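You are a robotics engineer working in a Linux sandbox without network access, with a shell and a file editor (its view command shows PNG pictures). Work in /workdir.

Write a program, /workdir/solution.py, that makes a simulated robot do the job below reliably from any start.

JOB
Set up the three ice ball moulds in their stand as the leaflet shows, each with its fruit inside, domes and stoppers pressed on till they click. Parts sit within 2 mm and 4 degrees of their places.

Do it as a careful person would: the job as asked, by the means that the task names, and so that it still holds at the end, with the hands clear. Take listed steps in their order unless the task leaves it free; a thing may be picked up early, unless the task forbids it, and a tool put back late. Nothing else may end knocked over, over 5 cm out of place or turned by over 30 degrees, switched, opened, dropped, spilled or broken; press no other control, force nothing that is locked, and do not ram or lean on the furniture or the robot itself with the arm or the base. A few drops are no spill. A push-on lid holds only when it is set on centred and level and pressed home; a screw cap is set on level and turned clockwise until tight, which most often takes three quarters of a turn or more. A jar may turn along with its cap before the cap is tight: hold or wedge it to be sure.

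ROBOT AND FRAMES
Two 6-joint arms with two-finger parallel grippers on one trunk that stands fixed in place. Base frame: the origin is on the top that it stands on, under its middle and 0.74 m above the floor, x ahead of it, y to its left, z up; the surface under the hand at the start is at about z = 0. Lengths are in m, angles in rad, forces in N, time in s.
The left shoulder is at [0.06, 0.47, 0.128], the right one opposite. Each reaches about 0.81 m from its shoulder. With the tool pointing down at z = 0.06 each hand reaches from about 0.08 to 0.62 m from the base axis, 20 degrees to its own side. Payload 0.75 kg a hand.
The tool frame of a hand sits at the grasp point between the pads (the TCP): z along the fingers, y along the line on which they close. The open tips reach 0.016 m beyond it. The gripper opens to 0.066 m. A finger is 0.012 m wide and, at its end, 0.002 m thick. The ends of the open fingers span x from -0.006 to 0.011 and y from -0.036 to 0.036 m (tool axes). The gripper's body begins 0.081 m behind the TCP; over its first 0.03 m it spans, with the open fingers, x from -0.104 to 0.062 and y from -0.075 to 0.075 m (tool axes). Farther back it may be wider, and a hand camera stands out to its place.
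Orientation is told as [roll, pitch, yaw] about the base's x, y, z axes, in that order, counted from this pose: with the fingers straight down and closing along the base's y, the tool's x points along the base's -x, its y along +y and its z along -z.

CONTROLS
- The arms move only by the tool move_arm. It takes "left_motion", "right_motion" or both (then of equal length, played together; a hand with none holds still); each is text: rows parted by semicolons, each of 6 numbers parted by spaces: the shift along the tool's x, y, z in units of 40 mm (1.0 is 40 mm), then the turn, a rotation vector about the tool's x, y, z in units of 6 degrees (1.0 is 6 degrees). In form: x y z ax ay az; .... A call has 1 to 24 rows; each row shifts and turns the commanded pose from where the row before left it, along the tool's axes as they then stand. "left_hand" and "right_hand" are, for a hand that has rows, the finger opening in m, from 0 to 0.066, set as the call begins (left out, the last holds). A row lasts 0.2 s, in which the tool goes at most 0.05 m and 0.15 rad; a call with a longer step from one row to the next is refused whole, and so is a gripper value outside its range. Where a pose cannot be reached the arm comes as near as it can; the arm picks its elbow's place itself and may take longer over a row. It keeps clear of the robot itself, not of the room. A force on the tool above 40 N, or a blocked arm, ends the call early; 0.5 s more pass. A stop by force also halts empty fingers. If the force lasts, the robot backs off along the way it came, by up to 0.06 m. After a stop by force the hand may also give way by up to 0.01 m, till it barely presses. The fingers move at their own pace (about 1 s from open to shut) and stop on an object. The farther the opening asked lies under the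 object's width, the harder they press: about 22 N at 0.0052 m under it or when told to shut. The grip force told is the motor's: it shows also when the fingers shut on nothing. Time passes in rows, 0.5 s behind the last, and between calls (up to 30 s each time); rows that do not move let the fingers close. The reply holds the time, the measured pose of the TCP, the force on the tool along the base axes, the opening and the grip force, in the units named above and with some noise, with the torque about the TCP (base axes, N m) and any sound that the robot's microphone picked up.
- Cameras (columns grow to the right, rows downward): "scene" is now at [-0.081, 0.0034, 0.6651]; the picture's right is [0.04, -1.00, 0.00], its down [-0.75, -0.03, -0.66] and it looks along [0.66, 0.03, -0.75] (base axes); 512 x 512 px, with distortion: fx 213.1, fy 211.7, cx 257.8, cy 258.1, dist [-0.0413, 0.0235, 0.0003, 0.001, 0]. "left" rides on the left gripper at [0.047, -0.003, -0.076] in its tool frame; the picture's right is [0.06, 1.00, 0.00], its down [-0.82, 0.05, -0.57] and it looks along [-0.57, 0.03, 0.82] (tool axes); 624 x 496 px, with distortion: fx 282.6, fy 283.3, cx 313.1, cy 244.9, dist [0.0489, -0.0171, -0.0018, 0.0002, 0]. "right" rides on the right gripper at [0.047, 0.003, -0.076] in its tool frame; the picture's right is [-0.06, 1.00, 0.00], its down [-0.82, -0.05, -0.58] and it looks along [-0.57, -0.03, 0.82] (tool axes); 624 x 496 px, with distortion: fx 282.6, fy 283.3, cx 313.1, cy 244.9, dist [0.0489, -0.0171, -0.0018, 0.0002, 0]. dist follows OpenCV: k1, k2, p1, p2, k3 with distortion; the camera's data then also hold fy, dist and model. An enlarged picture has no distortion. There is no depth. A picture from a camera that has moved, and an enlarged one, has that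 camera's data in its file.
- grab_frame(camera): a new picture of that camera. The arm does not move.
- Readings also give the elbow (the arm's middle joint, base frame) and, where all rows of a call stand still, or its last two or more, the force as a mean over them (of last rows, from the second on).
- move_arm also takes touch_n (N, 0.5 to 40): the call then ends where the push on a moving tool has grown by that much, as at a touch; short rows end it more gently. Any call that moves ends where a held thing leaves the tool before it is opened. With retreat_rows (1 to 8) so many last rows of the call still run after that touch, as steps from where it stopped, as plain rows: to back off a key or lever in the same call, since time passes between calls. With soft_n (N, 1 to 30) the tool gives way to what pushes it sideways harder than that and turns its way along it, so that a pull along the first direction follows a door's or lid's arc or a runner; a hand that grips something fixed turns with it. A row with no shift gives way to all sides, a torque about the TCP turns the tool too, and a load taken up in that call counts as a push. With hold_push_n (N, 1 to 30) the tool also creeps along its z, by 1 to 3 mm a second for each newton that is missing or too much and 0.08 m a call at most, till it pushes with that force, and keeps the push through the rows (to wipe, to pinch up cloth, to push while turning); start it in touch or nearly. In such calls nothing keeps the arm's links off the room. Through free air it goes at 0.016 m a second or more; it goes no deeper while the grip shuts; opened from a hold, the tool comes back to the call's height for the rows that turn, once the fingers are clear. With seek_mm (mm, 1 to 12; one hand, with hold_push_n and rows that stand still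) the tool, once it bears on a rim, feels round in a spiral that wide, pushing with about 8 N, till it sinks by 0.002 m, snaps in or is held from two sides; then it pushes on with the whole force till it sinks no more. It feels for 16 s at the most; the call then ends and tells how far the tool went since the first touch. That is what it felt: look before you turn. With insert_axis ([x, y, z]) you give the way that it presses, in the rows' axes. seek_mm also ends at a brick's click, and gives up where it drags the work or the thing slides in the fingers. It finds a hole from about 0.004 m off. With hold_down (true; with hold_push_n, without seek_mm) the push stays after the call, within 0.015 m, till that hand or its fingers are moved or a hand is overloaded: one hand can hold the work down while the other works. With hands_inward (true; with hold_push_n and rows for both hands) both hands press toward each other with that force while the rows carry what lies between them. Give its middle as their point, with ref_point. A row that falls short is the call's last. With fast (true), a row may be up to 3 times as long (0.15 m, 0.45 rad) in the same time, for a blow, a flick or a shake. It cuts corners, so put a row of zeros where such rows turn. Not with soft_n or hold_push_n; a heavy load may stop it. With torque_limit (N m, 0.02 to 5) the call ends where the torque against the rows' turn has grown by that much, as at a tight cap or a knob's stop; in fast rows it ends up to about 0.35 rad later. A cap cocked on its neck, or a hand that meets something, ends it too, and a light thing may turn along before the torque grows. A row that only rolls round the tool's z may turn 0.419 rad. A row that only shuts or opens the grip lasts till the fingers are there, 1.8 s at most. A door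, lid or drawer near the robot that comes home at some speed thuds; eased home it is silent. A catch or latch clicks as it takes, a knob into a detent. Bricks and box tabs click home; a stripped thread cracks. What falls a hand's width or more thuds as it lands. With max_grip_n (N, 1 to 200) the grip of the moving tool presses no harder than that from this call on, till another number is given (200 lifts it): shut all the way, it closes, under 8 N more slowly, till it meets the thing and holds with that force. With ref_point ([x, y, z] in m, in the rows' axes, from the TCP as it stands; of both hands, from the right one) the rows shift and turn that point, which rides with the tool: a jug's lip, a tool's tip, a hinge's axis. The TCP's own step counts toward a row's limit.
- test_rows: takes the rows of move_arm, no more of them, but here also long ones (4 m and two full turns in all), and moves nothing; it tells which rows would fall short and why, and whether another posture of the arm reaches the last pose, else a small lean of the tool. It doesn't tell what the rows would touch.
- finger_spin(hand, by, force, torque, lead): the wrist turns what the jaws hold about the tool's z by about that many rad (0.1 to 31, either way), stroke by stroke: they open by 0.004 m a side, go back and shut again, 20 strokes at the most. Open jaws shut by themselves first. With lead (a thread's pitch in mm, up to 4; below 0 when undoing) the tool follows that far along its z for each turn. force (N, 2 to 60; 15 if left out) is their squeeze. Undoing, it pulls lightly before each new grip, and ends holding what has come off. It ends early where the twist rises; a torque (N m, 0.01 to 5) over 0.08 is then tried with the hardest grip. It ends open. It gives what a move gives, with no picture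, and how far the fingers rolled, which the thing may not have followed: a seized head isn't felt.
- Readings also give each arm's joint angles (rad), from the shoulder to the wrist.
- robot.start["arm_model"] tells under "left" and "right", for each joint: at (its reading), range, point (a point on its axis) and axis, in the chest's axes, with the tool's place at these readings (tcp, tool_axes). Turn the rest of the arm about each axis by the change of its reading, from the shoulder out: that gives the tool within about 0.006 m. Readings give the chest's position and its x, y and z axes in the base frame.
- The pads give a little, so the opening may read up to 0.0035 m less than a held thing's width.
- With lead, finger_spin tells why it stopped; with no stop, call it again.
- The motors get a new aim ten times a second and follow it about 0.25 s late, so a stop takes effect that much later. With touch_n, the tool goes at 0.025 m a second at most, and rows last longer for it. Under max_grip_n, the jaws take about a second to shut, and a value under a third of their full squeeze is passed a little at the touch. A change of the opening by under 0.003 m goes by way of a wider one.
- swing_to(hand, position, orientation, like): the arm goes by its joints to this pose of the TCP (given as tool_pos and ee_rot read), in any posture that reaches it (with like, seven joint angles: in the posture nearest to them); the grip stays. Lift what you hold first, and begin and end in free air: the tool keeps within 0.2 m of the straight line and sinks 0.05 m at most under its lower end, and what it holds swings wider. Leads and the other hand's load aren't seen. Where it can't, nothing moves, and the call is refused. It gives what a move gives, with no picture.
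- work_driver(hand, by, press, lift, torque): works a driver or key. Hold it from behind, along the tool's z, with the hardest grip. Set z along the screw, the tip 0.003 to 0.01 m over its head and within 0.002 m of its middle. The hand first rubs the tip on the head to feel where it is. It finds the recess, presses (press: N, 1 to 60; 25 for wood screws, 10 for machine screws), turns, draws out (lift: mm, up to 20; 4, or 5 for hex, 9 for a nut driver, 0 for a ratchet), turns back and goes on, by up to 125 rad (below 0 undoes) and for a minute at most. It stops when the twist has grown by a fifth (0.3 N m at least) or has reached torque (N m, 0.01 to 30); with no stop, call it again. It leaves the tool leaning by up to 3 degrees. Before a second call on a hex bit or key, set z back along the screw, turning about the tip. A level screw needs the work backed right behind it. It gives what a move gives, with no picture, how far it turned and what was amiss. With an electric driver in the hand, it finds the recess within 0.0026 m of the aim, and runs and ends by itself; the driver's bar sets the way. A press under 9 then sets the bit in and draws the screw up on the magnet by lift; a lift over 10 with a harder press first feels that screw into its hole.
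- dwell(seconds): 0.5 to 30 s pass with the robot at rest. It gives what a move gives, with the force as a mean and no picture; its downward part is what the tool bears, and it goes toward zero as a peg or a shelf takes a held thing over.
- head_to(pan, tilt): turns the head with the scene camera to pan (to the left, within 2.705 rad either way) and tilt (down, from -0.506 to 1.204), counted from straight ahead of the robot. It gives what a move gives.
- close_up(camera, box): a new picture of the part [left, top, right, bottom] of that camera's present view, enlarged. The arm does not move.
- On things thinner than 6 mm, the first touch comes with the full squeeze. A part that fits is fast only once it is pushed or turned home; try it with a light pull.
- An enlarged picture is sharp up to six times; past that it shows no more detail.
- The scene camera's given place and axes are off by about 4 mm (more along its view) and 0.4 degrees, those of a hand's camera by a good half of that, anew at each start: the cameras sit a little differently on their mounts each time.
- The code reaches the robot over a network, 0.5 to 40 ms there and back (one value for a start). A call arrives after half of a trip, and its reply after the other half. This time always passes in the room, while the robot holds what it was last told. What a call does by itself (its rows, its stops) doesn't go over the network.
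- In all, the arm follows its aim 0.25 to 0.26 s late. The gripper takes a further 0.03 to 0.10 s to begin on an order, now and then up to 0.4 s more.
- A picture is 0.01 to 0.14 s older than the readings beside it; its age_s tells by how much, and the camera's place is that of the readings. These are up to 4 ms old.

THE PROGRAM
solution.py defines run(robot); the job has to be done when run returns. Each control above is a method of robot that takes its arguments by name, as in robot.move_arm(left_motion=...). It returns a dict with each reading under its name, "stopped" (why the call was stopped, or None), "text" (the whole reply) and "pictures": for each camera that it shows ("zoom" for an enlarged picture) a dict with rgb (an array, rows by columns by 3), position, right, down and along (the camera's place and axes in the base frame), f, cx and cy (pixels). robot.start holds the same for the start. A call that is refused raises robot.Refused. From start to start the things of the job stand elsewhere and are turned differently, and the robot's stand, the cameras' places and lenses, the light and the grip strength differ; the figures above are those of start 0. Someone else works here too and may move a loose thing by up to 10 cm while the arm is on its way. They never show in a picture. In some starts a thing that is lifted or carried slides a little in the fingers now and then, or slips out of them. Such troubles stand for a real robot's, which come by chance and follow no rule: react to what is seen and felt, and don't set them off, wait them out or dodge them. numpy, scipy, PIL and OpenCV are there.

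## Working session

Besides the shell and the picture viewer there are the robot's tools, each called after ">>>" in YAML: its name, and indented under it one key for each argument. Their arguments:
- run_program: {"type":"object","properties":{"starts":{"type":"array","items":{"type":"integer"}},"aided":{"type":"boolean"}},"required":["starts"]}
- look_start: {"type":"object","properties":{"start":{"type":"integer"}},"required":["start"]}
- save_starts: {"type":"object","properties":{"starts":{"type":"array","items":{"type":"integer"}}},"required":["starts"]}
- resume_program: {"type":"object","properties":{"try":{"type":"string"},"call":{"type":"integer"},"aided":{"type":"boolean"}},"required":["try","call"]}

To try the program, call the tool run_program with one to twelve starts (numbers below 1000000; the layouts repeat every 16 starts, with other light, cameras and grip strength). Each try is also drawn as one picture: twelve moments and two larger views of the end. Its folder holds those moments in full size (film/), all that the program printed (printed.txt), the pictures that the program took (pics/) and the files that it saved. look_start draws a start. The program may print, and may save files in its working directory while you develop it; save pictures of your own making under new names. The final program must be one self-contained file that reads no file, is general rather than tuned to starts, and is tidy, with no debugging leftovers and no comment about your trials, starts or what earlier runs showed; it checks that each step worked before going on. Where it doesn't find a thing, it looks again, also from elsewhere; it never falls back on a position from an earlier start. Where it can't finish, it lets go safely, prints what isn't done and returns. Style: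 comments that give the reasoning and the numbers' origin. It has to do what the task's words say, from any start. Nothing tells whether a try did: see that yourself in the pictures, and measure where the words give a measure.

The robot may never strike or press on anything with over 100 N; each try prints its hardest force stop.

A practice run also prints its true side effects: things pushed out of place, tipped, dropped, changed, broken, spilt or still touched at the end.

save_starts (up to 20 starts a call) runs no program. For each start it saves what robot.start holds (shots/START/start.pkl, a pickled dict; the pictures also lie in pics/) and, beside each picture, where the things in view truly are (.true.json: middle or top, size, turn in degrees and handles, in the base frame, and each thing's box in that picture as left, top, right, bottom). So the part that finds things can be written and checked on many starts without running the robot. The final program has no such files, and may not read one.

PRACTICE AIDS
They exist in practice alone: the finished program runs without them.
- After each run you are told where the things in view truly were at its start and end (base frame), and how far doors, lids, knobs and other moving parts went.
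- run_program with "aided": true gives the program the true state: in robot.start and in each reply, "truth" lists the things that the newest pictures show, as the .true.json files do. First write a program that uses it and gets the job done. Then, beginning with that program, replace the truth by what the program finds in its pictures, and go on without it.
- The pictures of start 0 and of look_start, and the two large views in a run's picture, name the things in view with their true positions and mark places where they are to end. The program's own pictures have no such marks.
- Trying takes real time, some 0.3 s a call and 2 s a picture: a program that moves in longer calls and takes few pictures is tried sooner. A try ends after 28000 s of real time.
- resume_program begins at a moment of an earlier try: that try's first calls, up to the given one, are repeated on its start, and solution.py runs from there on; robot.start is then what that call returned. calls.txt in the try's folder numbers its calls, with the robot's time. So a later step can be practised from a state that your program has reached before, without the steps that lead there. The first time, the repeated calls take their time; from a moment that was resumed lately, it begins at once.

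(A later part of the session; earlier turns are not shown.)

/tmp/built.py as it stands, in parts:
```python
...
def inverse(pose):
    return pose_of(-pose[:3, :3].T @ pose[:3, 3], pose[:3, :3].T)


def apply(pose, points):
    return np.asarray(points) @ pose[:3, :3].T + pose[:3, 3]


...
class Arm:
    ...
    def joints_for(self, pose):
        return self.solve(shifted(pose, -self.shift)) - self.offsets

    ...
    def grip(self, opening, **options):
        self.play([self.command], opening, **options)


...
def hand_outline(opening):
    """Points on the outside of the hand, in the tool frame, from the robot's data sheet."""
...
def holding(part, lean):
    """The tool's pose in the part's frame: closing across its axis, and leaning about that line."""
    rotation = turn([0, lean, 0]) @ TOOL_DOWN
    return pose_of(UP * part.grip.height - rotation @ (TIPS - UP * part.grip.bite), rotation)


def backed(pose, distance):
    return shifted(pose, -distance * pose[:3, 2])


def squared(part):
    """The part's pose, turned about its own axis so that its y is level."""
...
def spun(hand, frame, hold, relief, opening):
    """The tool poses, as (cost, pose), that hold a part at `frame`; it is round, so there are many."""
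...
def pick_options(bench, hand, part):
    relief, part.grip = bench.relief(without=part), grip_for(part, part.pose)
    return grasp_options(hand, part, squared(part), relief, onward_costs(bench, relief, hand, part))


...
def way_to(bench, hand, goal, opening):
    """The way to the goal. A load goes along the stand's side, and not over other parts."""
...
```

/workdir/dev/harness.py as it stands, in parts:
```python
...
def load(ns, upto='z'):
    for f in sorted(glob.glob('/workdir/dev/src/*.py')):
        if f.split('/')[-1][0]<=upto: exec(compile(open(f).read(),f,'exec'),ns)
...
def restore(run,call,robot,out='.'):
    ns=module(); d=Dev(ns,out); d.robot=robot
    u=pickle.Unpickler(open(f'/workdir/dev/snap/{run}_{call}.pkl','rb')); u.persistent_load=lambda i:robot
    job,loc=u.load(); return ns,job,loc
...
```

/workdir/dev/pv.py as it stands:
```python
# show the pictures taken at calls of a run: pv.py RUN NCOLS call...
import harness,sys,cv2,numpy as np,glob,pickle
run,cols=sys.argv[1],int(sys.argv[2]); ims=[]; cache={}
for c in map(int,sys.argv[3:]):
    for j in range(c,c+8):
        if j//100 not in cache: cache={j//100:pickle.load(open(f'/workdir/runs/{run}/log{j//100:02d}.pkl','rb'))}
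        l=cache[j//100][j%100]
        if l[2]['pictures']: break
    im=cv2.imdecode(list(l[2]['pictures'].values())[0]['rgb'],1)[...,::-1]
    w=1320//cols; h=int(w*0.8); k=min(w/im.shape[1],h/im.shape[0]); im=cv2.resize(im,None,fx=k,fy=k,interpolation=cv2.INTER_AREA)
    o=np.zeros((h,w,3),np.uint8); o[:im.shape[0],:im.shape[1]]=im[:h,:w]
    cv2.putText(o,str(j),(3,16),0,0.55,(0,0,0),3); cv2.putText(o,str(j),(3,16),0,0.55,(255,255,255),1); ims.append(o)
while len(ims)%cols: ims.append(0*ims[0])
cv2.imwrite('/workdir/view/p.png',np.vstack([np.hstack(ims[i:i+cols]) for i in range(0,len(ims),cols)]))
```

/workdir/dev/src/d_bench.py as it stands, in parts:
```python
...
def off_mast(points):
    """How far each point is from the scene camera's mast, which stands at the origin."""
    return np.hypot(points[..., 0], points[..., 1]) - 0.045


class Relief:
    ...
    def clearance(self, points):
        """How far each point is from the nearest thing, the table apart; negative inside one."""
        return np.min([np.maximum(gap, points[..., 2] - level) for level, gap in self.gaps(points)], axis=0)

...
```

View /workdir/view/p.png

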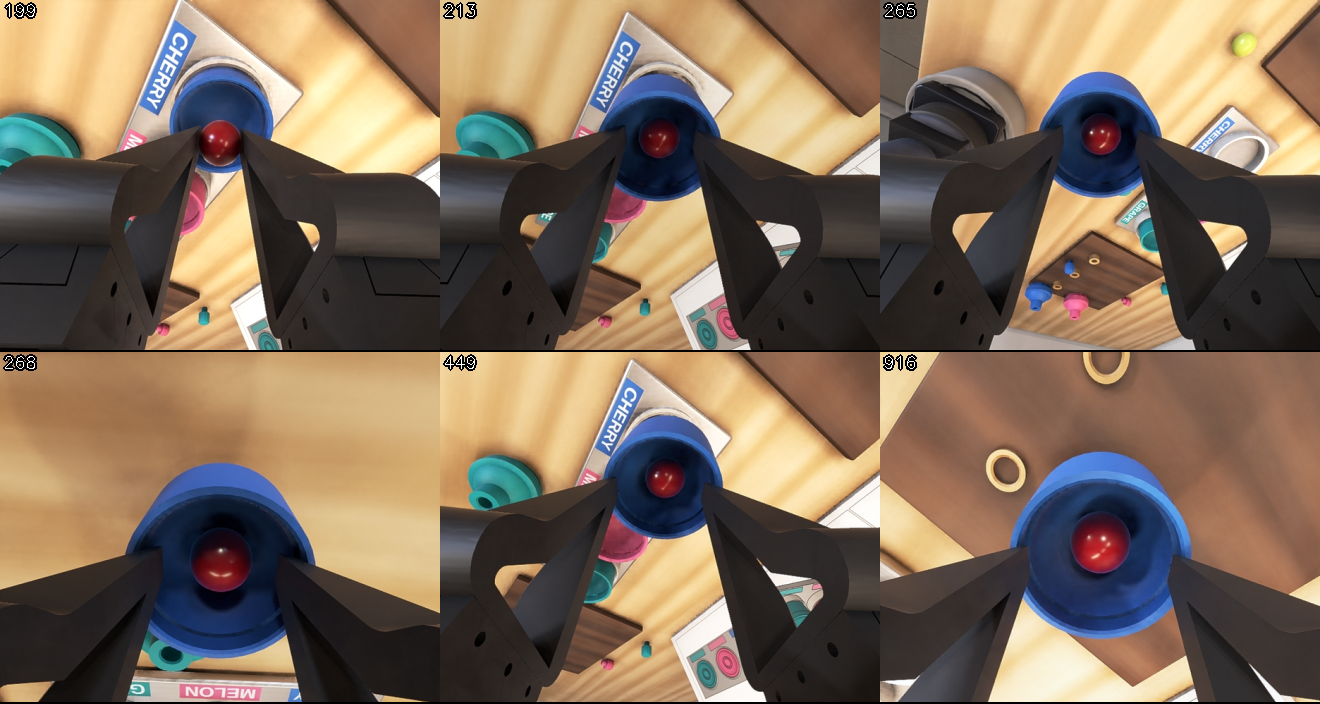

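```bash
cd /workdir/dev; awk '$1>=403 && $1<=436 || $1>=730 && $1<=810' ../runs/032_start23/dbg.txt | grep -v "ways\|sight ()\|taken" | cut -c1-170 | head -70; python3 pv.py 032_start23 3 406 420 428 692 752 765
```

```text
403    on seat 0.83 0.83
403    on seat 0.82 0.82
403 == teal dome
406    on seat 0.00 0.84
406   seat? 0.64 [1.10 0.29 0.84] [0.7 2.7 18.8]
407  plan right 0.25 tilt 9.48 lean 10.00 [1.20 0.53 1.28 -0.20 1.31 -1.12]
409    on seat 0.83 0.84
409   seat? 0.56 [0.09 -0.74 0.42] [0.9 3.3 18.2]
410  plan right 0.27 tilt 8.90 lean 10.00 [1.19 0.52 1.30 -0.19 1.29 -1.18]
412   down None [-0.98 0.36 1.88] [0.40 -0.20 1.10]
413   width 21.30 22.00
415   held 0.81 0.81 [0.84 -0.12 -0.40] [-1.85 1.55 0.37]
416  seat 0.17 [1.11 0.42 1.48 -0.02 1.05 -0.17]
419   held 0.75 0.75 [0.02 -0.04 -0.01] [-0.04 0.11 0.01]
419   line 0.68 [1.38 -0.60 0.37] [-0.10 -0.09 -0.21] miss [-0.22 -0.06 -0.92] 0.29
421   held 0.74 0.74 [0.06 0.01 -0.18] [0.13 -0.05 -0.03]
421   line 0.68 [1.80 -0.60 0.34] [-0.23 -0.28 -0.25] miss [-0.02 1.05 -1.83] 0.13
422    press 4.00 None [-0.3 1.2 5.6] [-0.60 -0.40 2.50] False
423    press 0.00 None [-1.0 2.5 5.0] [0.0 -1.2 7.8] False
424    seek 10 [-0.77 0.68 -0.92] [-0.20 -2.20 0.30] False stopped in row 2 (right hand): it sank and bears again, or is held from two sides; the commanded pose is now th
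425    seek 16 [0.25 0.50 -2.69] [-0.50 -1.90 -1.40] True stopped in row 2 (right hand): it sank and bears again, or is held from two sides; the commanded pose is now the
428    on seat 0.80 0.80
428   seat? 0.68 [1.45 -0.80 0.90] [1.10 1.15 0.59]
428 True
435    on seat 0.82 0.82
435    on seat 0.82 0.82
435    on seat 0.81 0.81
435 == blue stopper
730    hole -0.18
730    hole 0.02
730 == teal stopper
734   sight ((1.15, teal stopper, 0, 82), (1.10, teal stopper, 0, 82))
734   spot [0.66 -1.34 -0.30] 82.28
737  plan right 6.79 tilt 40.00 lean 50.00 [0.91 0.88 1.03 0.61 0.78 -1.04]
739   sight ((1.16, teal stopper, -1, 89))
739   spot [0.45 2.58 -0.31] 88.65
740  plan right 5.36 tilt 40.00 lean 50.00 [0.92 0.88 1.03 0.60 0.76 -1.00]
742   near 0.81 [0.53 0.18 1.11] miss [-3.3 0.5 -2.5]
744   near 0.82 [-0.49 -0.05 0.08] miss [0.01 1.92 -0.10]
745   down None [-0.52 0.28 -0.96] [-3.6 -4.5 0.5]
746   width 16.30 17.60
748   held 0.72 0.72 [-0.27 0.03 -0.82] [0.01 0.01 0.01]
749  seat 3.31 [0.79 0.69 1.23 0.80 1.55 1.17]
752   held 0.72 0.72 [-0.07 -0.01 0.45] [-0.01 -0.03 -0.01]
752   line 0.59 [0.46 0.38 0.90] [0.54 0.68 0.20] miss [-0.61 0.63 -2.42] 1.13
754   held 0.70 0.70 [-0.15 -0.07 0.65] [-0.00 -0.02 -0.00]
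754   line 0.59 [0.53 -0.02 0.54] [0.46 0.58 0.17] miss [0.13 0.02 -0.58] 0.06
755    press 5.80 None [-0.1 0.3 7.2] [2.4 -0.9 3.5] False
756    press 1.80 None [-0.2 0.3 6.6] [1.3 -0.9 5.3] False
757    seek 10 [0.88 -0.13 0.15] [0.0 -1.0 3.8] False stopped in row 2 (right hand): it sank and bears again, or is held from two sides; the commanded pose is now the mea
758    seek 16 [1.00 -0.85 0.29] [2.9 4.6 9.0] False None
763   held 0.79 0.79 [-0.37 -0.04 1.13] [-0.04 -0.35 -0.05]
764  seat 3.34 [0.79 0.69 1.23 0.80 1.55 1.17]
767   held 0.78 0.78 [-0.23 -0.07 0.44] [-0.00 0.01 -0.00]
767   line 0.49 [0.90 -0.60 0.53] [0.52 0.59 0.02] miss [-0.57 -0.17 -2.06] 1.08
769   held 0.75 0.75 [-0.26 -0.09 0.47] [-0.01 0.01 -0.01]
769   line 0.49 [1.01 -0.60 0.49] [0.39 0.67 0.16] miss [-0.74 0.30 -0.63] 0.20
770    press 5.80 None [0.5 0.4 6.1] [1.00 0.60 2.10] False
771    press 1.80 None [0.1 0.4 5.0] [0.90 -0.70 2.70] False
772    press -2.20 None [-0.1 1.9 4.1] [0.7 -1.4 7.0] False
773    seek 10 [-4.7 10.9 5.4] [-1.9 -3.5 7.7] False None
774    seek 16 [1.3 3.1 3.7] [4.8 1.6 9.4] False None
779   held 0.76 0.76 [-0.17 -0.08 0.31] [0.01 0.26 0.01]
780  seat 3.30 [0.79 0.69 1.23 0.80 1.55 1.18]
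783   held 0.69 0.69 [-0.02 0.01 0.10] [-0.00 0.00 -0.01]
783   line 0.48 [0.05 -0.36 0.54] [0.36 0.62 0.21] miss [0.34 0.52 -2.08] 1.11
785   held 0.67 0.67 [-0.02 -0.02 0.09] [0.00 0.00 0.00]
785   line 0.47 [0.47 -1.19 0.19] [0.38 0.82 0.21] miss [-2.12 0.31 -0.27] 0.26
787   held 0.62 0.62 [-0.03 -0.09 0.07] [0.00 0.00 0.00]
787   line 0.49 [0.02 -0.66 0.45] [0.37 0.72 0.18] miss [0.61 -0.80 -0.18] 0.13
```

View /workdir/view/p.png

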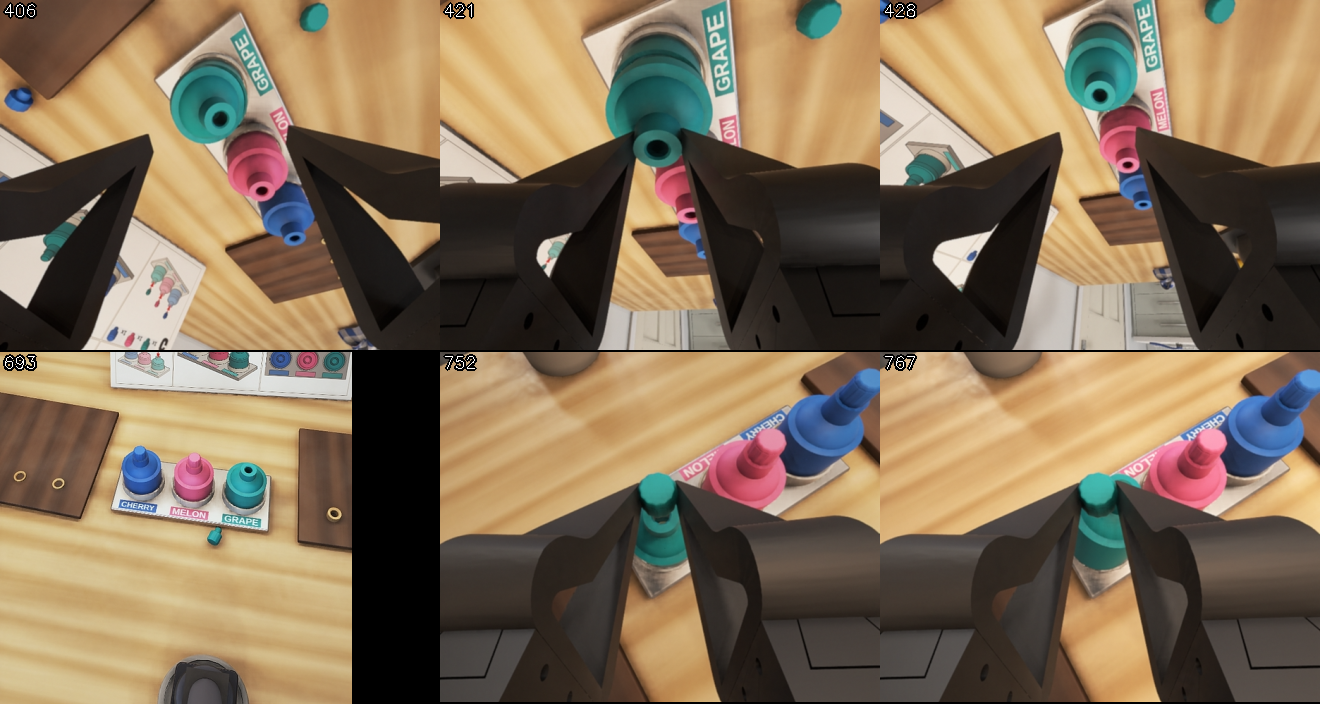

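```bash
cd /workdir/dev; python3 - <<'EOF'
import pickle,numpy as np
L=pickle.load(open('/workdir/runs/032_start23/log07.pkl','rb'))
for i in range(754,764):
    n,k,r,_=L[i-700]
    print(i,n,{a:b for a,b in k.items() if 'motion' not in a and a!='insert_axis'},r.get('right_tool_pos'),r.get('right_ee_rot'),r.get('right_ft_force'),r.get('right_gripper_width'),r.get('heard'),str(r.get('stopped'))[:90])
    if i in(757,758): print('   ',[x for x in r['text'].split('\n') if ':' not in x[:25] or 'seek' in x][:4])
    for t in r.get('truth',[]):
        if 'stopper' in t['name'] or 'dome' in t['name'] or 'cup' in t['name']:
            if abs(t['middle'][1]+0.026)<0.02: print('      ',{a:b for a,b in t.items() if a not in('box','handles')})
EOF
python3 pv.py 032_start23 3 754 763 779 797 800 1190
```

```text
754 close_up {'camera': 'right', 'box': [0, 0, 624, 496]} None None None None None NoneTraceback (most recent call last):
  File "<stdin>", line 9, in <module>
KeyError: 'middle'
```

View /workdir/view/p.png

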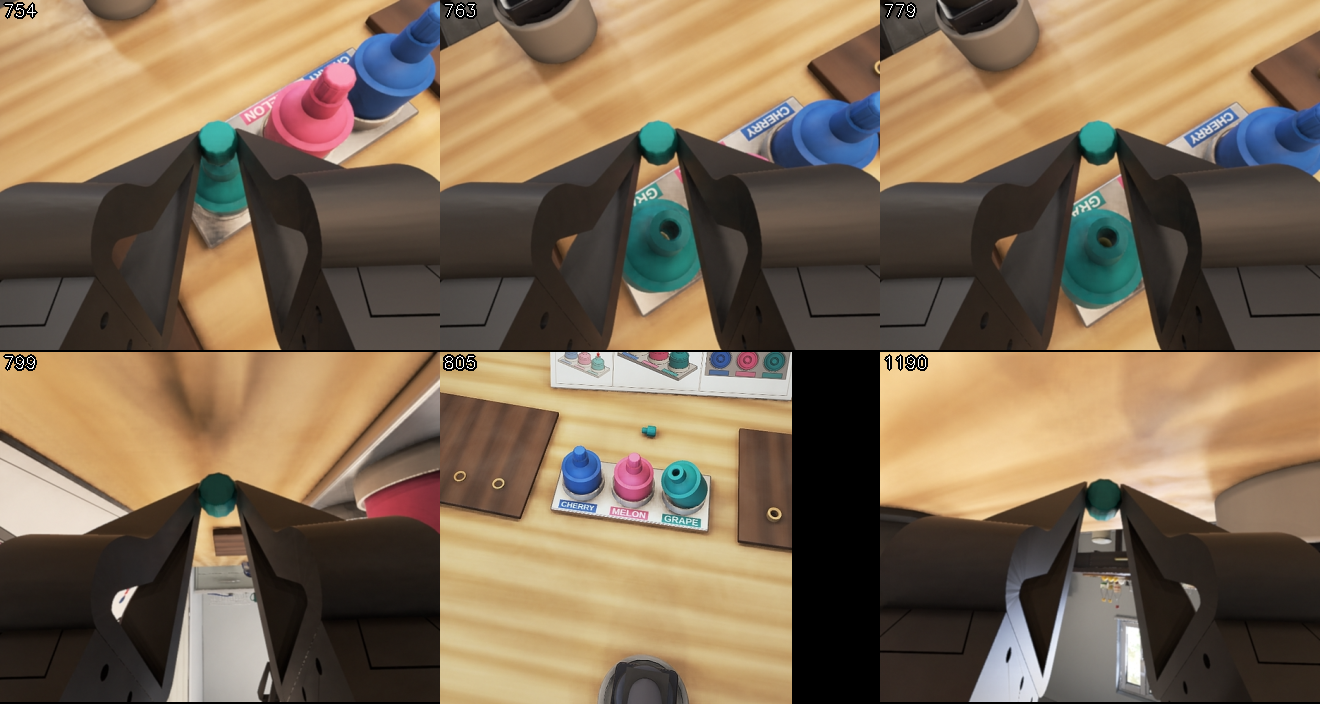

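```bash
cd /workdir/dev; python3 - <<'EOF'
import pickle,numpy as np
L=pickle.load(open('/workdir/runs/032_start23/log07.pkl','rb'))
for i in range(754,768):
    n,k,r,_=L[i-700]
    print(i,n,{a:b for a,b in k.items() if 'motion' not in a and a not in('insert_axis','box')},r.get('right_tool_pos'),r.get('right_ee_rot'),r.get('right_ft_force'),r.get('right_gripper_width'),r.get('heard'),str(r.get('stopped'))[:60])
    if i in(757,758): print('   ',[x for x in r['text'].split('\n') if not x.startswith(('left','right','chest','head','time'))][:4])
    if n=='close_up':
      for t in r.get('truth',[]):
        m=t.get('middle')
        if m and abs(m[1]+0.026)<0.02: print('      ',{a:b for a,b in t.items() if a not in('box','handles')})
EOF
```

```text
754 close_up {'camera': 'right'} None None None None None None
755 move_arm {} [0.2925, -0.0322, 0.0938] [-0.063, 0.861, -0.567] [2.4, -0.9, 3.5] 0.0163 None None
756 move_arm {} [0.2929, -0.0322, 0.0933] [-0.053, 0.864, -0.56] [1.3, -0.9, 5.3] 0.0163 None None
757 move_arm {'hold_push_n': 10, 'seek_mm': 4} [0.2935, -0.0325, 0.0874] [-0.051, 0.878, -0.566] [0.0, -1.0, 3.8] 0.0163 None stopped in row 2 (right hand): it sank and bears again, or i
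    ['the right tool went since the first touch: [0.0003, -0.0001, -0.0053]', 'stopped in row 2 (right hand): it sank and bears again, or is held from two sides; the commanded pose is now the measured one']
758 move_arm {'hold_push_n': 16, 'seek_mm': 4} [0.2937, -0.0333, 0.0872] [-0.026, 0.892, -0.546] [2.9, 4.6, 9.0] 0.0162 None None
    ['the right tool went since the first touch: [0.0005, -0.001, -0.0003]']
759 move_arm {} [0.2943, -0.0382, 0.0911] [-0.105, 0.848, -0.597] [1.1, 3.1, -1.6] 0.0162 None None
760 move_arm {} [0.2982, -0.0421, 0.1195] [-0.089, 0.831, -0.581] [-0.1, 0.7, -1.4] 0.0164 None None
761 swing_to {'hand': 'right', 'position': [0.2968970280161838, -0.03739772623730099, 0.13160818168035898], 'orientation': [-0.06056473027264958, 0.8423733389056602, -0.5656013890821536], 'like': [0.7775000000000001, 0.6352255407545072, 0.0, 1.170454266419378, 0.7945309092216929, 1.6370701955801903, 1.2445232806108935]} [0.2979, -0.0406, 0.1213] [-0.089, 0.84, -0.588] [-1.6, -1.8, -1.3] 0.0164 None None
762 move_arm {} [0.2526, 0.0034, 0.1088] [-0.103, 0.84, -0.592] [-2.0, -3.3, -0.7] 0.0164 None None
763 close_up {'camera': 'right'} None None None None None None
764 test_rows {} None None None None None None
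765 move_arm {} [0.2951, -0.0338, 0.1168] [-0.061, 0.843, -0.573] [4.4, 4.0, -1.0] 0.0164 None None
766 move_arm {} [0.2939, -0.033, 0.1094] [-0.065, 0.841, -0.567] [1.3, -1.0, 0.4] 0.0164 None None
767 close_up {'camera': 'right'} None None None None None None
```

```bash
cd /workdir/runs; for d in 02[4-9]* 03*; do awk -v d=$d '/==/{p=$3" "$4} / seek /{print d, $1, p, $0}' $d/dbg.txt; done | sed 's/stopped in row . (.* hand)://' | cut -c1-170 | awk '{$5="";print}' | cut -c1-150
```

```text
024_start2 245 blue dome  seek 10 [1.28 -1.24 0.62] [-0.9 -4.0 -1.8] True it sank and bears again, or is held from two sides; the commanded pose is no
024_start2 369 pink stopper  seek 10 [1.97 1.52 0.77] [0.50 0.40 0.60] False it sank and bears again, or is held from two sides; the commanded pose is
024_start2 370 pink stopper  seek 16 [2.75 0.67 -0.11] [-1.50 -1.90 1.80] True it sank and bears again, or is held from two sides; the commanded pose 
024_start7 56 blue cup  seek 10 [0.38 -1.15 0.78] [1.20 -1.60 2.00] True it sank and bears again, or is held from two sides; the commanded pose is now
024_start7 227 blue dome  seek 10 [-2.60 -2.16 -0.23] [-1.1 -3.9 -0.6] True it sank and bears again, or is held from two sides; the commanded pose is 
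024_start7 261 pink dome  seek 10 [0.25 2.16 1.49] [-1.80 -2.80 1.70] True it sank and bears again, or is held from two sides; the commanded pose is n
024_start7 586 teal stopper  seek 10 [-0.68 -2.61 -2.05] [-0.60 -0.40 1.50] True it sank and bears again, or is held from two sides; the commanded pos
024_start8 256 pink dome  seek 10 [-0.51 0.79 -1.03] [0.6 0.0 3.5] True it sank and bears again, or is held from two sides; the commanded pose is now 
025_start6 87 pink cup  seek 10 [-0.42 0.25 -0.14] [-0.60 0.60 1.50] True it sank and bears again, or is held from two sides; the commanded pose is no
025_start6 421 pink stopper  seek 10 [0.5 1.0 -4.5] [-1.0 -1.5 6.4] False None
025_start6 422 pink stopper  seek 16 [0.9 -4.5 -3.4] [1.3 9.5 9.5] False None
025_start6 435 pink stopper  seek 10 [0.7 2.9 -4.1] [-1.3 -2.0 5.3] False None
025_start6 436 pink stopper  seek 16 [1.3 3.3 -3.6] [0.2 -1.9 5.5] False None
025_start6 449 pink stopper  seek 10 [-0.0 3.0 -3.5] [-0.7 -0.5 6.1] False None
025_start6 450 pink stopper  seek 16 [-0.94 -2.04 -2.97] [0.5 9.6 9.9] False None
025_start6 518 teal stopper  seek 10 [-0.52 -2.65 -0.61] [0.3 -1.6 5.8] True it sank and bears again, or is held from two sides; the commanded pose is
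025_start7 124 pink cup  seek 10 [-0.27 -1.45 0.31] [-0.40 1.70 0.90] True it sank and bears again, or is held from two sides; the commanded pose is n
025_start7 280 blue dome  seek 10 [0.40 1.48 2.97] [0.5 2.2 5.3] True it sank and bears again, or is held from two sides; the commanded pose is now th
026_start1 63 blue cup  seek 10 [0.06 0.28 -1.63] [0.1 1.1 4.2] True it sank and bears again, or is held from two sides; the commanded pose is now the
026_start1 94 pink cup  seek 10 [-3.7 3.8 4.3] [-1.60 1.90 -0.10] True it sank and bears again, or is held from two sides; the commanded pose is now t
026_start1 127 pink cup  seek 10 [2.8 3.2 6.7] [-1.10 0.40 1.40] False it sank and bears again, or is held from two sides; the commanded pose is now t
026_start1 128 pink cup  seek 16 [1.2 1.1 3.4] [-11.7 6.4 11.5] True None
026_start1 192 teal cup  seek 10 [0.56 0.07 -0.28] [0.3 0.1 3.5] True it sank and bears again, or is held from two sides; the commanded pose is now th
026_start1 693 teal dome  seek 10 [0.40 -0.12 -0.35] [-1.30 -2.20 -1.50] True it sank and bears again, or is held from two sides; the commanded pose i
026_start3 60 blue cup  seek 10 [0.68 0.17 -0.63] [-0.60 -0.30 1.70] True it sank and bears again, or is held from two sides; the commanded pose is no
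026_start3 297 teal dome  seek 10 [0.58 -1.14 -2.25] [0.10 1.20 -1.30] True it sank and bears again, or is held from two sides; the commanded pose is 
026_start3 330 blue stopper  seek 10 [1.04 -0.37 -0.45] [-1.2 2.7 6.0] True it sank and bears again, or is held from two sides; the commanded pose is 
026_start4 297 pink dome  seek 10 [2.1 5.7 3.6] [-1.00 -2.60 3.10] True it sank and bears again, or is held from two sides; the commanded pose is now 
026_start4 332 teal dome  seek 10 [-0.6 4.7 1.2] [-0.70 -3.00 -1.60] True it sank and bears again, or is held from two sides; the commanded pose is no
026_start4 364 blue stopper  seek 10 [-1.6 3.6 7.6] [-0.2 -1.9 6.1] False None
026_start4 365 blue stopper  seek 16 [0.27 0.30 -1.78] [-0.30 1.50 2.40] True it sank and bears again, or is held from two sides; the commanded pose i
026_start4 427 teal stopper  seek 10 [0.33 1.65 -0.00] [-0.30 -0.50 1.00] True it sank and bears again, or is held from two sides; the commanded pose 
026_start5 227 blue dome  seek 10 [-1.7 -2.8 5.5] [1.4 1.1 5.2] False None
026_start5 228 blue dome  seek 16 [-1.66 -2.71 0.64] [-0.60 -1.70 1.40] True it sank and bears again, or is held from two sides; the commanded pose is
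026_start5 295 teal dome  seek 10 [2.40 2.45 2.11] [-0.70 -2.50 -1.10] True it sank and bears again, or is held from two sides; the commanded pose is 
026_start5 360 pink stopper  seek 10 [0.44 -1.59 -0.40] [-1.60 2.70 1.10] True it sank and bears again, or is held from two sides; the commanded pose 
026_start9 298 teal dome  seek 10 [0.4 3.8 5.8] [0.0 -6.4 10.6] False None
026_start9 299 teal dome  seek 16 [0.4 3.5 2.4] [-1.00 -0.20 2.00] True it sank and bears again, or is held from two sides; the commanded pose is now 
028_start1 116 teal cup  seek 10 [-0.94 0.83 -0.40] [0.60 0.90 3.10] True it sank and bears again, or is held from two sides; the commanded pose is no
028_start1 251 pink dome  seek 10 [-0.36 1.10 -1.25] [-2.3 4.3 -1.9] True it sank and bears again, or is held from two sides; the commanded pose is no
028_start1 281 teal dome  seek 10 [-0.14 0.03 0.18] [-0.40 -2.50 -0.80] True it sank and bears again, or is held from two sides; the commanded pose is
028_start1 323 blue stopper  seek 10 [0.10 2.99 1.85] [-0.70 -1.60 3.00] True it sank and bears again, or is held from two sides; the commanded pose i
028_start1 354 pink stopper  seek 10 [4.6 1.2 2.6] [-0.8 -0.8 10.9] False None
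028_start1 355 pink stopper  seek 16 [4.0 0.9 2.3] [0.4 1.7 8.1] False None
028_start10 86 pink cup  seek 10 [0.76 0.12 0.56] [0.30 0.80 1.30] True it sank and bears again, or is held from two sides; the commanded pose is now 
028_start10 369 teal dome  seek 10 [3.0 -3.4 5.4] [0.8 -0.4 13.6] False None
028_start10 370 teal dome  seek 16 [2.12 -1.54 0.22] [0.2 1.2 3.9] True it sank and bears again, or is held from two sides; the commanded pose is now 
028_start11 89 pink cup  seek 10 [0.17 0.52 -0.55] [0.30 2.00 0.20] True it sank and bears again, or is held from two sides; the commanded pose is now
028_start11 331 blue stopper  seek 10 [0.42 1.96 1.23] [0.30 -1.30 2.40] True it sank and bears again, or is held from two sides; the commanded pose i
028_start12 224 blue dome  seek 10 [2.9 2.4 3.6] [1.4 3.4 5.4] True it sank and bears again, or is held from two sides; the commanded pose is now the 
028_start12 283 teal dome  seek 10 [1.05 0.82 0.60] [-0.60 -3.10 -1.20] True it sank and bears again, or is held from two sides; the commanded pose is
028_start12 317 blue stopper  seek 10 [1.53 1.73 -0.84] [-1.20 -0.90 0.70] True it sank and bears again, or is held from two sides; the commanded pose
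028_start12 358 pink stopper  seek 10 [1.43 2.38 -0.04] [-0.40 -2.80 0.90] True it sank and bears again, or is held from two sides; the commanded pose
030_start1 84 pink cup  seek 10 [-2.0 3.5 5.0] [-0.70 0.90 0.30] True it sank and bears again, or is held from two sides; the commanded pose is now th
030_start1 115 teal cup  seek 10 [-2.18 1.41 2.33] [0.8 -0.8 4.9] True it sank and bears again, or is held from two sides; the commanded pose is now t
030_start1 342 blue stopper  seek 10 [0.81 2.20 0.78] [-1.20 -2.20 1.30] True it sank and bears again, or is held from two sides; the commanded pose i
030_start10 254 pink dome  seek 10 [0.25 0.36 0.29] [-0.50 -2.00 -2.30] True it sank and bears again, or is held from two sides; the commanded pose is
030_start13 227 blue dome  seek 10 [2.06 0.37 -0.51] [-2.00 -2.30 0.40] True it sank and bears again, or is held from two sides; the commanded pose is
030_start14 297 pink dome  seek 10 [0.93 -2.94 -1.58] [-1.20 -2.20 -0.60] True it sank and bears again, or is held from two sides; the commanded pose 
030_start15 236 blue dome  seek 10 [1.38 -0.26 -0.79] [-1.9 -3.3 0.4] True it sank and bears again, or is held from two sides; the commanded pose is n
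030_start15 265 pink dome  seek 10 [0.74 -0.10 -0.90] [-1.00 -1.70 3.20] True it sank and bears again, or is held from two sides; the commanded pose i
031_start13 959 pink stopper  seek 10 [5.0 -0.9 2.7] [-0.90 2.10 0.70] True it sank and bears again, or is held from two sides; the commanded pose is 
031_start16 431 pink dome  seek 10 [0.35 -0.62 -0.85] [-0.70 1.70 1.10] True it sank and bears again, or is held from two sides; the commanded pose is
032_start23 424 teal dome  seek 10 [-0.77 0.68 -0.92] [-0.20 -2.20 0.30] False it sank and bears again, or is held from two sides; the commanded pose 
032_start23 425 teal dome  seek 16 [0.25 0.50 -2.69] [-0.50 -1.90 -1.40] True it sank and bears again, or is held from two sides; the commanded pose i
032_start23 659 pink stopper  seek 10 [-0.86 -1.61 1.37] [0.00 0.90 1.60] True it sank and bears again, or is held from two sides; the commanded pose 
032_start23 757 teal stopper  seek 10 [0.88 -0.13 0.15] [0.0 -1.0 3.8] False it sank and bears again, or is held from two sides; the commanded pose is
032_start23 758 teal stopper  seek 16 [1.00 -0.85 0.29] [2.9 4.6 9.0] False None
032_start23 773 teal stopper  seek 10 [-4.7 10.9 5.4] [-1.9 -3.5 7.7] False None
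032_start23 774 teal stopper  seek 16 [1.3 3.1 3.7] [4.8 1.6 9.4] False None
032_start23 791 teal stopper  seek 10 [-2.6 8.8 5.5] [-1.3 -3.1 7.9] False None
032_start23 792 teal stopper  seek 16 [4.2 -1.2 2.8] [4.6 0.5 9.9] False None
032_start23 837 teal stopper  seek 10 [0.2 4.9 4.2] [-1.5 -4.1 8.2] False None
032_start23 838 teal stopper  seek 16 [-7.4 14.2 4.6] [-0.5 -3.3 6.7] False None
032_start23 855 teal stopper  seek 10 [-9.2 7.7 4.8] [-2.3 -2.6 6.1] False None
032_start23 856 teal stopper  seek 16 [-3.3 4.8 3.7] [4.0 1.3 11.3] False None
032_start23 873 teal stopper  seek 10 [-1.8 6.9 4.7] [-3.1 -3.6 6.9] False None
032_start23 874 teal stopper  seek 16 [5.1 5.0 3.0] [4.4 0.6 11.9] False None
032_start23 923 teal stopper  seek 10 [-10.6 11.6 4.3] [-1.8 -4.1 7.9] False None
032_start23 924 teal stopper  seek 16 [-1.7 4.4 3.2] [4.2 2.3 9.2] False None
032_start23 943 teal stopper  seek 10 [-6.5 7.3 5.2] [-1.7 -4.3 6.4] False None
032_start23 944 teal stopper  seek 16 [1.08 2.23 3.15] [3.6 0.1 12.7] False None
032_start23 963 teal stopper  seek 10 [-4.2 7.7 4.6] [-2.7 -3.9 6.0] False None
032_start23 964 teal stopper  seek 16 [-10.5 15.5 4.9] [-2.1 -4.5 7.1] False None
032_start23 1007 teal stopper  seek 10 [-7.1 6.9 5.1] [-2.0 -2.5 6.8] False None
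032_start23 1008 teal stopper  seek 16 [3.04 2.45 2.81] [3.9 0.2 14.6] False None
032_start23 1023 teal stopper  seek 10 [-5.0 5.1 4.6] [-2.1 -3.4 6.4] False None
032_start23 1024 teal stopper  seek 16 [-1.75 -0.30 3.16] [4.6 1.5 12.1] False None
032_start23 1043 teal stopper  seek 10 [-7.4 10.3 4.9] [-1.7 -4.3 6.9] False None
032_start23 1044 teal stopper  seek 16 [-11.2 10.5 4.4] [-2.6 -2.9 5.8] False None
032_start23 1085 teal stopper  seek 10 [-9.5 4.2 5.0] [-1.6 -3.8 6.8] False None
032_start23 1086 teal stopper  seek 16 [-9.5 0.3 4.0] [4.4 3.1 9.9] False None
032_start23 1103 teal stopper  seek 10 [-7.5 5.6 4.8] [-1.5 -4.1 6.5] False None
032_start23 1104 teal stopper  seek 16 [-11.7 4.6 4.1] [3.5 3.9 9.9] False None
032_start23 1119 teal stopper  seek 10 [9.8 2.2 -3.1] [5.3 5.5 9.7] False None
032_start23 1120 teal stopper  seek 16 [4.2 9.7 -0.5] [-3.0 -6.6 9.8] False Noneawk: fatal: cannot open file `029_start0/dbg.txt' for reading: No such file or directory
```

```bash
cd /workdir/dev; ls -ld --time-style=full-iso ../runs/032_start*/src.txt ../runs/032_start*/film.png | awk '{print $7,$9}'; time timeout 575 python3 harness.py 032_start18 1086 1090 1350 | tail -1; ls snap | grep 032
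```

```text
00:00:00.000000000 ../runs/032_start18/film.png
14:33:01.727832602 ../runs/032_start18/src.txt
00:00:00.000000000 ../runs/032_start23/film.png
14:33:04.295920995 ../runs/032_start23/src.txt
Looking again: the pink stopper slipped out of the fingers.
032_start18_1086.pkl
032_start18_1090.pkl
032_start18_1350.pkl
real	4m48.353s
user	4m46.586s
sys	0m2.620s
```

```bash
cd /workdir/dev; ls -l --time-style=full-iso ../runs/032_start*/dbg.txt | awk '{print $7,$9}'; cat > x7.py <<'EOF'
import harness, numpy as np, sys, time
class R:
    class Refused(Exception): pass
    log=[0]
ns,job,loc=harness.restore('032_start18',1090,R,'/tmp/rp'); globals().update(ns); ns['dbg']=lambda *a:None
part=loc['hover_over']['part']; bench=job.bench
print(part.name, apply(inverse(bench.stand),part.middle).round(4))
relief=bench.relief(without=part)
for bite,gap in ((5,14),(5,6),(2,6),(2,4),(1,4)):
    part.grip=Grip(part.shape.radius,bite*MM,part.shape.height,20*DEG,np.pi)
    o=[(c,lean,p,h) for h in job.hands for lean in np.arange(-50,51,10)*DEG for c,p in spun(h,squared(part),holding(part,lean),relief,part.grip.width+gap*MM)]
    c,lean,p,h=min(o,key=lambda o:o[0]); pts=apply(p,hand_outline(part.grip.width+gap*MM))
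    print(bite,gap,round(c,1),round(lean/DEG),p[:3,1].round(2),p[:3,2].round(2),'min clearance',(relief.clearance(pts).min()/MM).round(1))
ns,job,loc=harness.restore('032_start18',1350,R,'/tmp/rp'); globals().update(ns); ns['dbg']=lambda *a:None
bench=job.bench; part=[p for p in bench.parts if p.name=='pink stopper'][0]
o=sorted([x for h in job.hands for x in pick_options(bench,h,part)],key=lambda x:x[0])
for c,p,h in o[:6]:
    g=backed(p,HOVER); print(round(c,1),h.side,h.joints.round(2),h.joints_for(g).round(2),g[:3,3].round(3),p[:3,2].round(2),'mast',off_mast(apply(g,hand_outline(0.066))).min().round(3))
    try: way_to(bench,h,g,0.066); print('ok')
    except Trouble as e: print(e)
EOF
python3 x7.py
```

```text
15:28:06.190096688 ../runs/032_start18/dbg.txt
15:28:08.866096568 ../runs/032_start23/dbg.txtTraceback (most recent call last):
  File "/workdir/dev/x7.py", line 5, in <module>
    ns,job,loc=harness.restore('032_start18',1090,R,'/tmp/rp'); globals().update(ns); ns['dbg']=lambda *a:None
               ~~~~~~~~~~~~~~~^^^^^^^^^^^^^^^^^^^^^^^^^^^^^^^^
  File "/workdir/dev/harness.py", line 104, in restore
    job,loc=u.load(); return ns,job,loc
            ~~~~~~^^
AttributeError: Can't get attribute 'Replay.Refused' on <module '__main__' from '/workdir/dev/x7.py'>
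```

```bash
cd /workdir/dev; sed -i 's/^def restore(run,call,robot,out=.\..):/&\n    sys.modules["__main__"].Replay=Replay/' harness.py; sed -i 's/job,loc=u.load(); return ns,job,loc/job,loc=u.load(); job.setbacks=(ns["Trouble"],robot.Refused,ValueError,cv2.error); return ns,job,loc/' harness.py; python3 x7.py
```

```text
grape [-0.0238 -0.0359  0.0209]
5 14 13.7 0 [ 1. -0.  0.] [ 0.  0. -1.] min clearance -4.1
5 6 13.1 20 [-0. -1.  0.] [ 0.34 -0.   -0.94] min clearance -4.2
2 6 8.8 -40 [-0.26  0.97  0.  ] [ 0.62  0.17 -0.77] min clearance -1.8
2 4 7.0 -40 [-0.26  0.97  0.  ] [ 0.62  0.17 -0.77] min clearance -1.0
1 4 5.7 -40 [-0.26  0.97  0.  ] [ 0.62  0.17 -0.77] min clearance -0.5
5.4 left [-0.16 -0.32  1.82 -0.01  1.61 -0.18] [-2.02  0.31  2.03  0.77  1.33 -2.44] [0.062 0.139 0.057] [ 0.77  0.   -0.64] mast 0.019
the left hand has no clear way
5.4 left [-0.16 -0.32  1.82 -0.01  1.61 -0.18] [-1.93  0.2   2.05  0.67  1.23 -2.3 ] [0.071 0.139 0.066] [ 0.64  0.   -0.77] mast 0.019
the left hand has no clear way
5.6 left [-0.16 -0.32  1.82 -0.01  1.61 -0.18] [-1.94  0.22  2.05  0.67  1.23  0.83] [0.067 0.139 0.062] [ 0.64  0.   -0.77] mast 0.019
the left hand has no clear way
10.5 left [-0.16 -0.32  1.82 -0.01  1.61 -0.18] [-1.41  0.03  2.04 -0.01  1.04 -1.44] [0.118 0.139 0.081] [ 0.  0. -1.] mast 0.039
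ok
10.5 left [-0.16 -0.32  1.82 -0.01  1.61 -0.18] [-1.43  0.03  2.05 -0.01  1.04  1.69] [0.112 0.139 0.081] [ 0.  0. -1.] mast 0.019
ok
10.6 left [-0.16 -0.32  1.82 -0.01  1.61 -0.18] [-1.57  0.03  2.06  0.19  1.03  1.45] [0.1   0.139 0.079] [ 0.17  0.   -0.98] mast 0.019
ok
```

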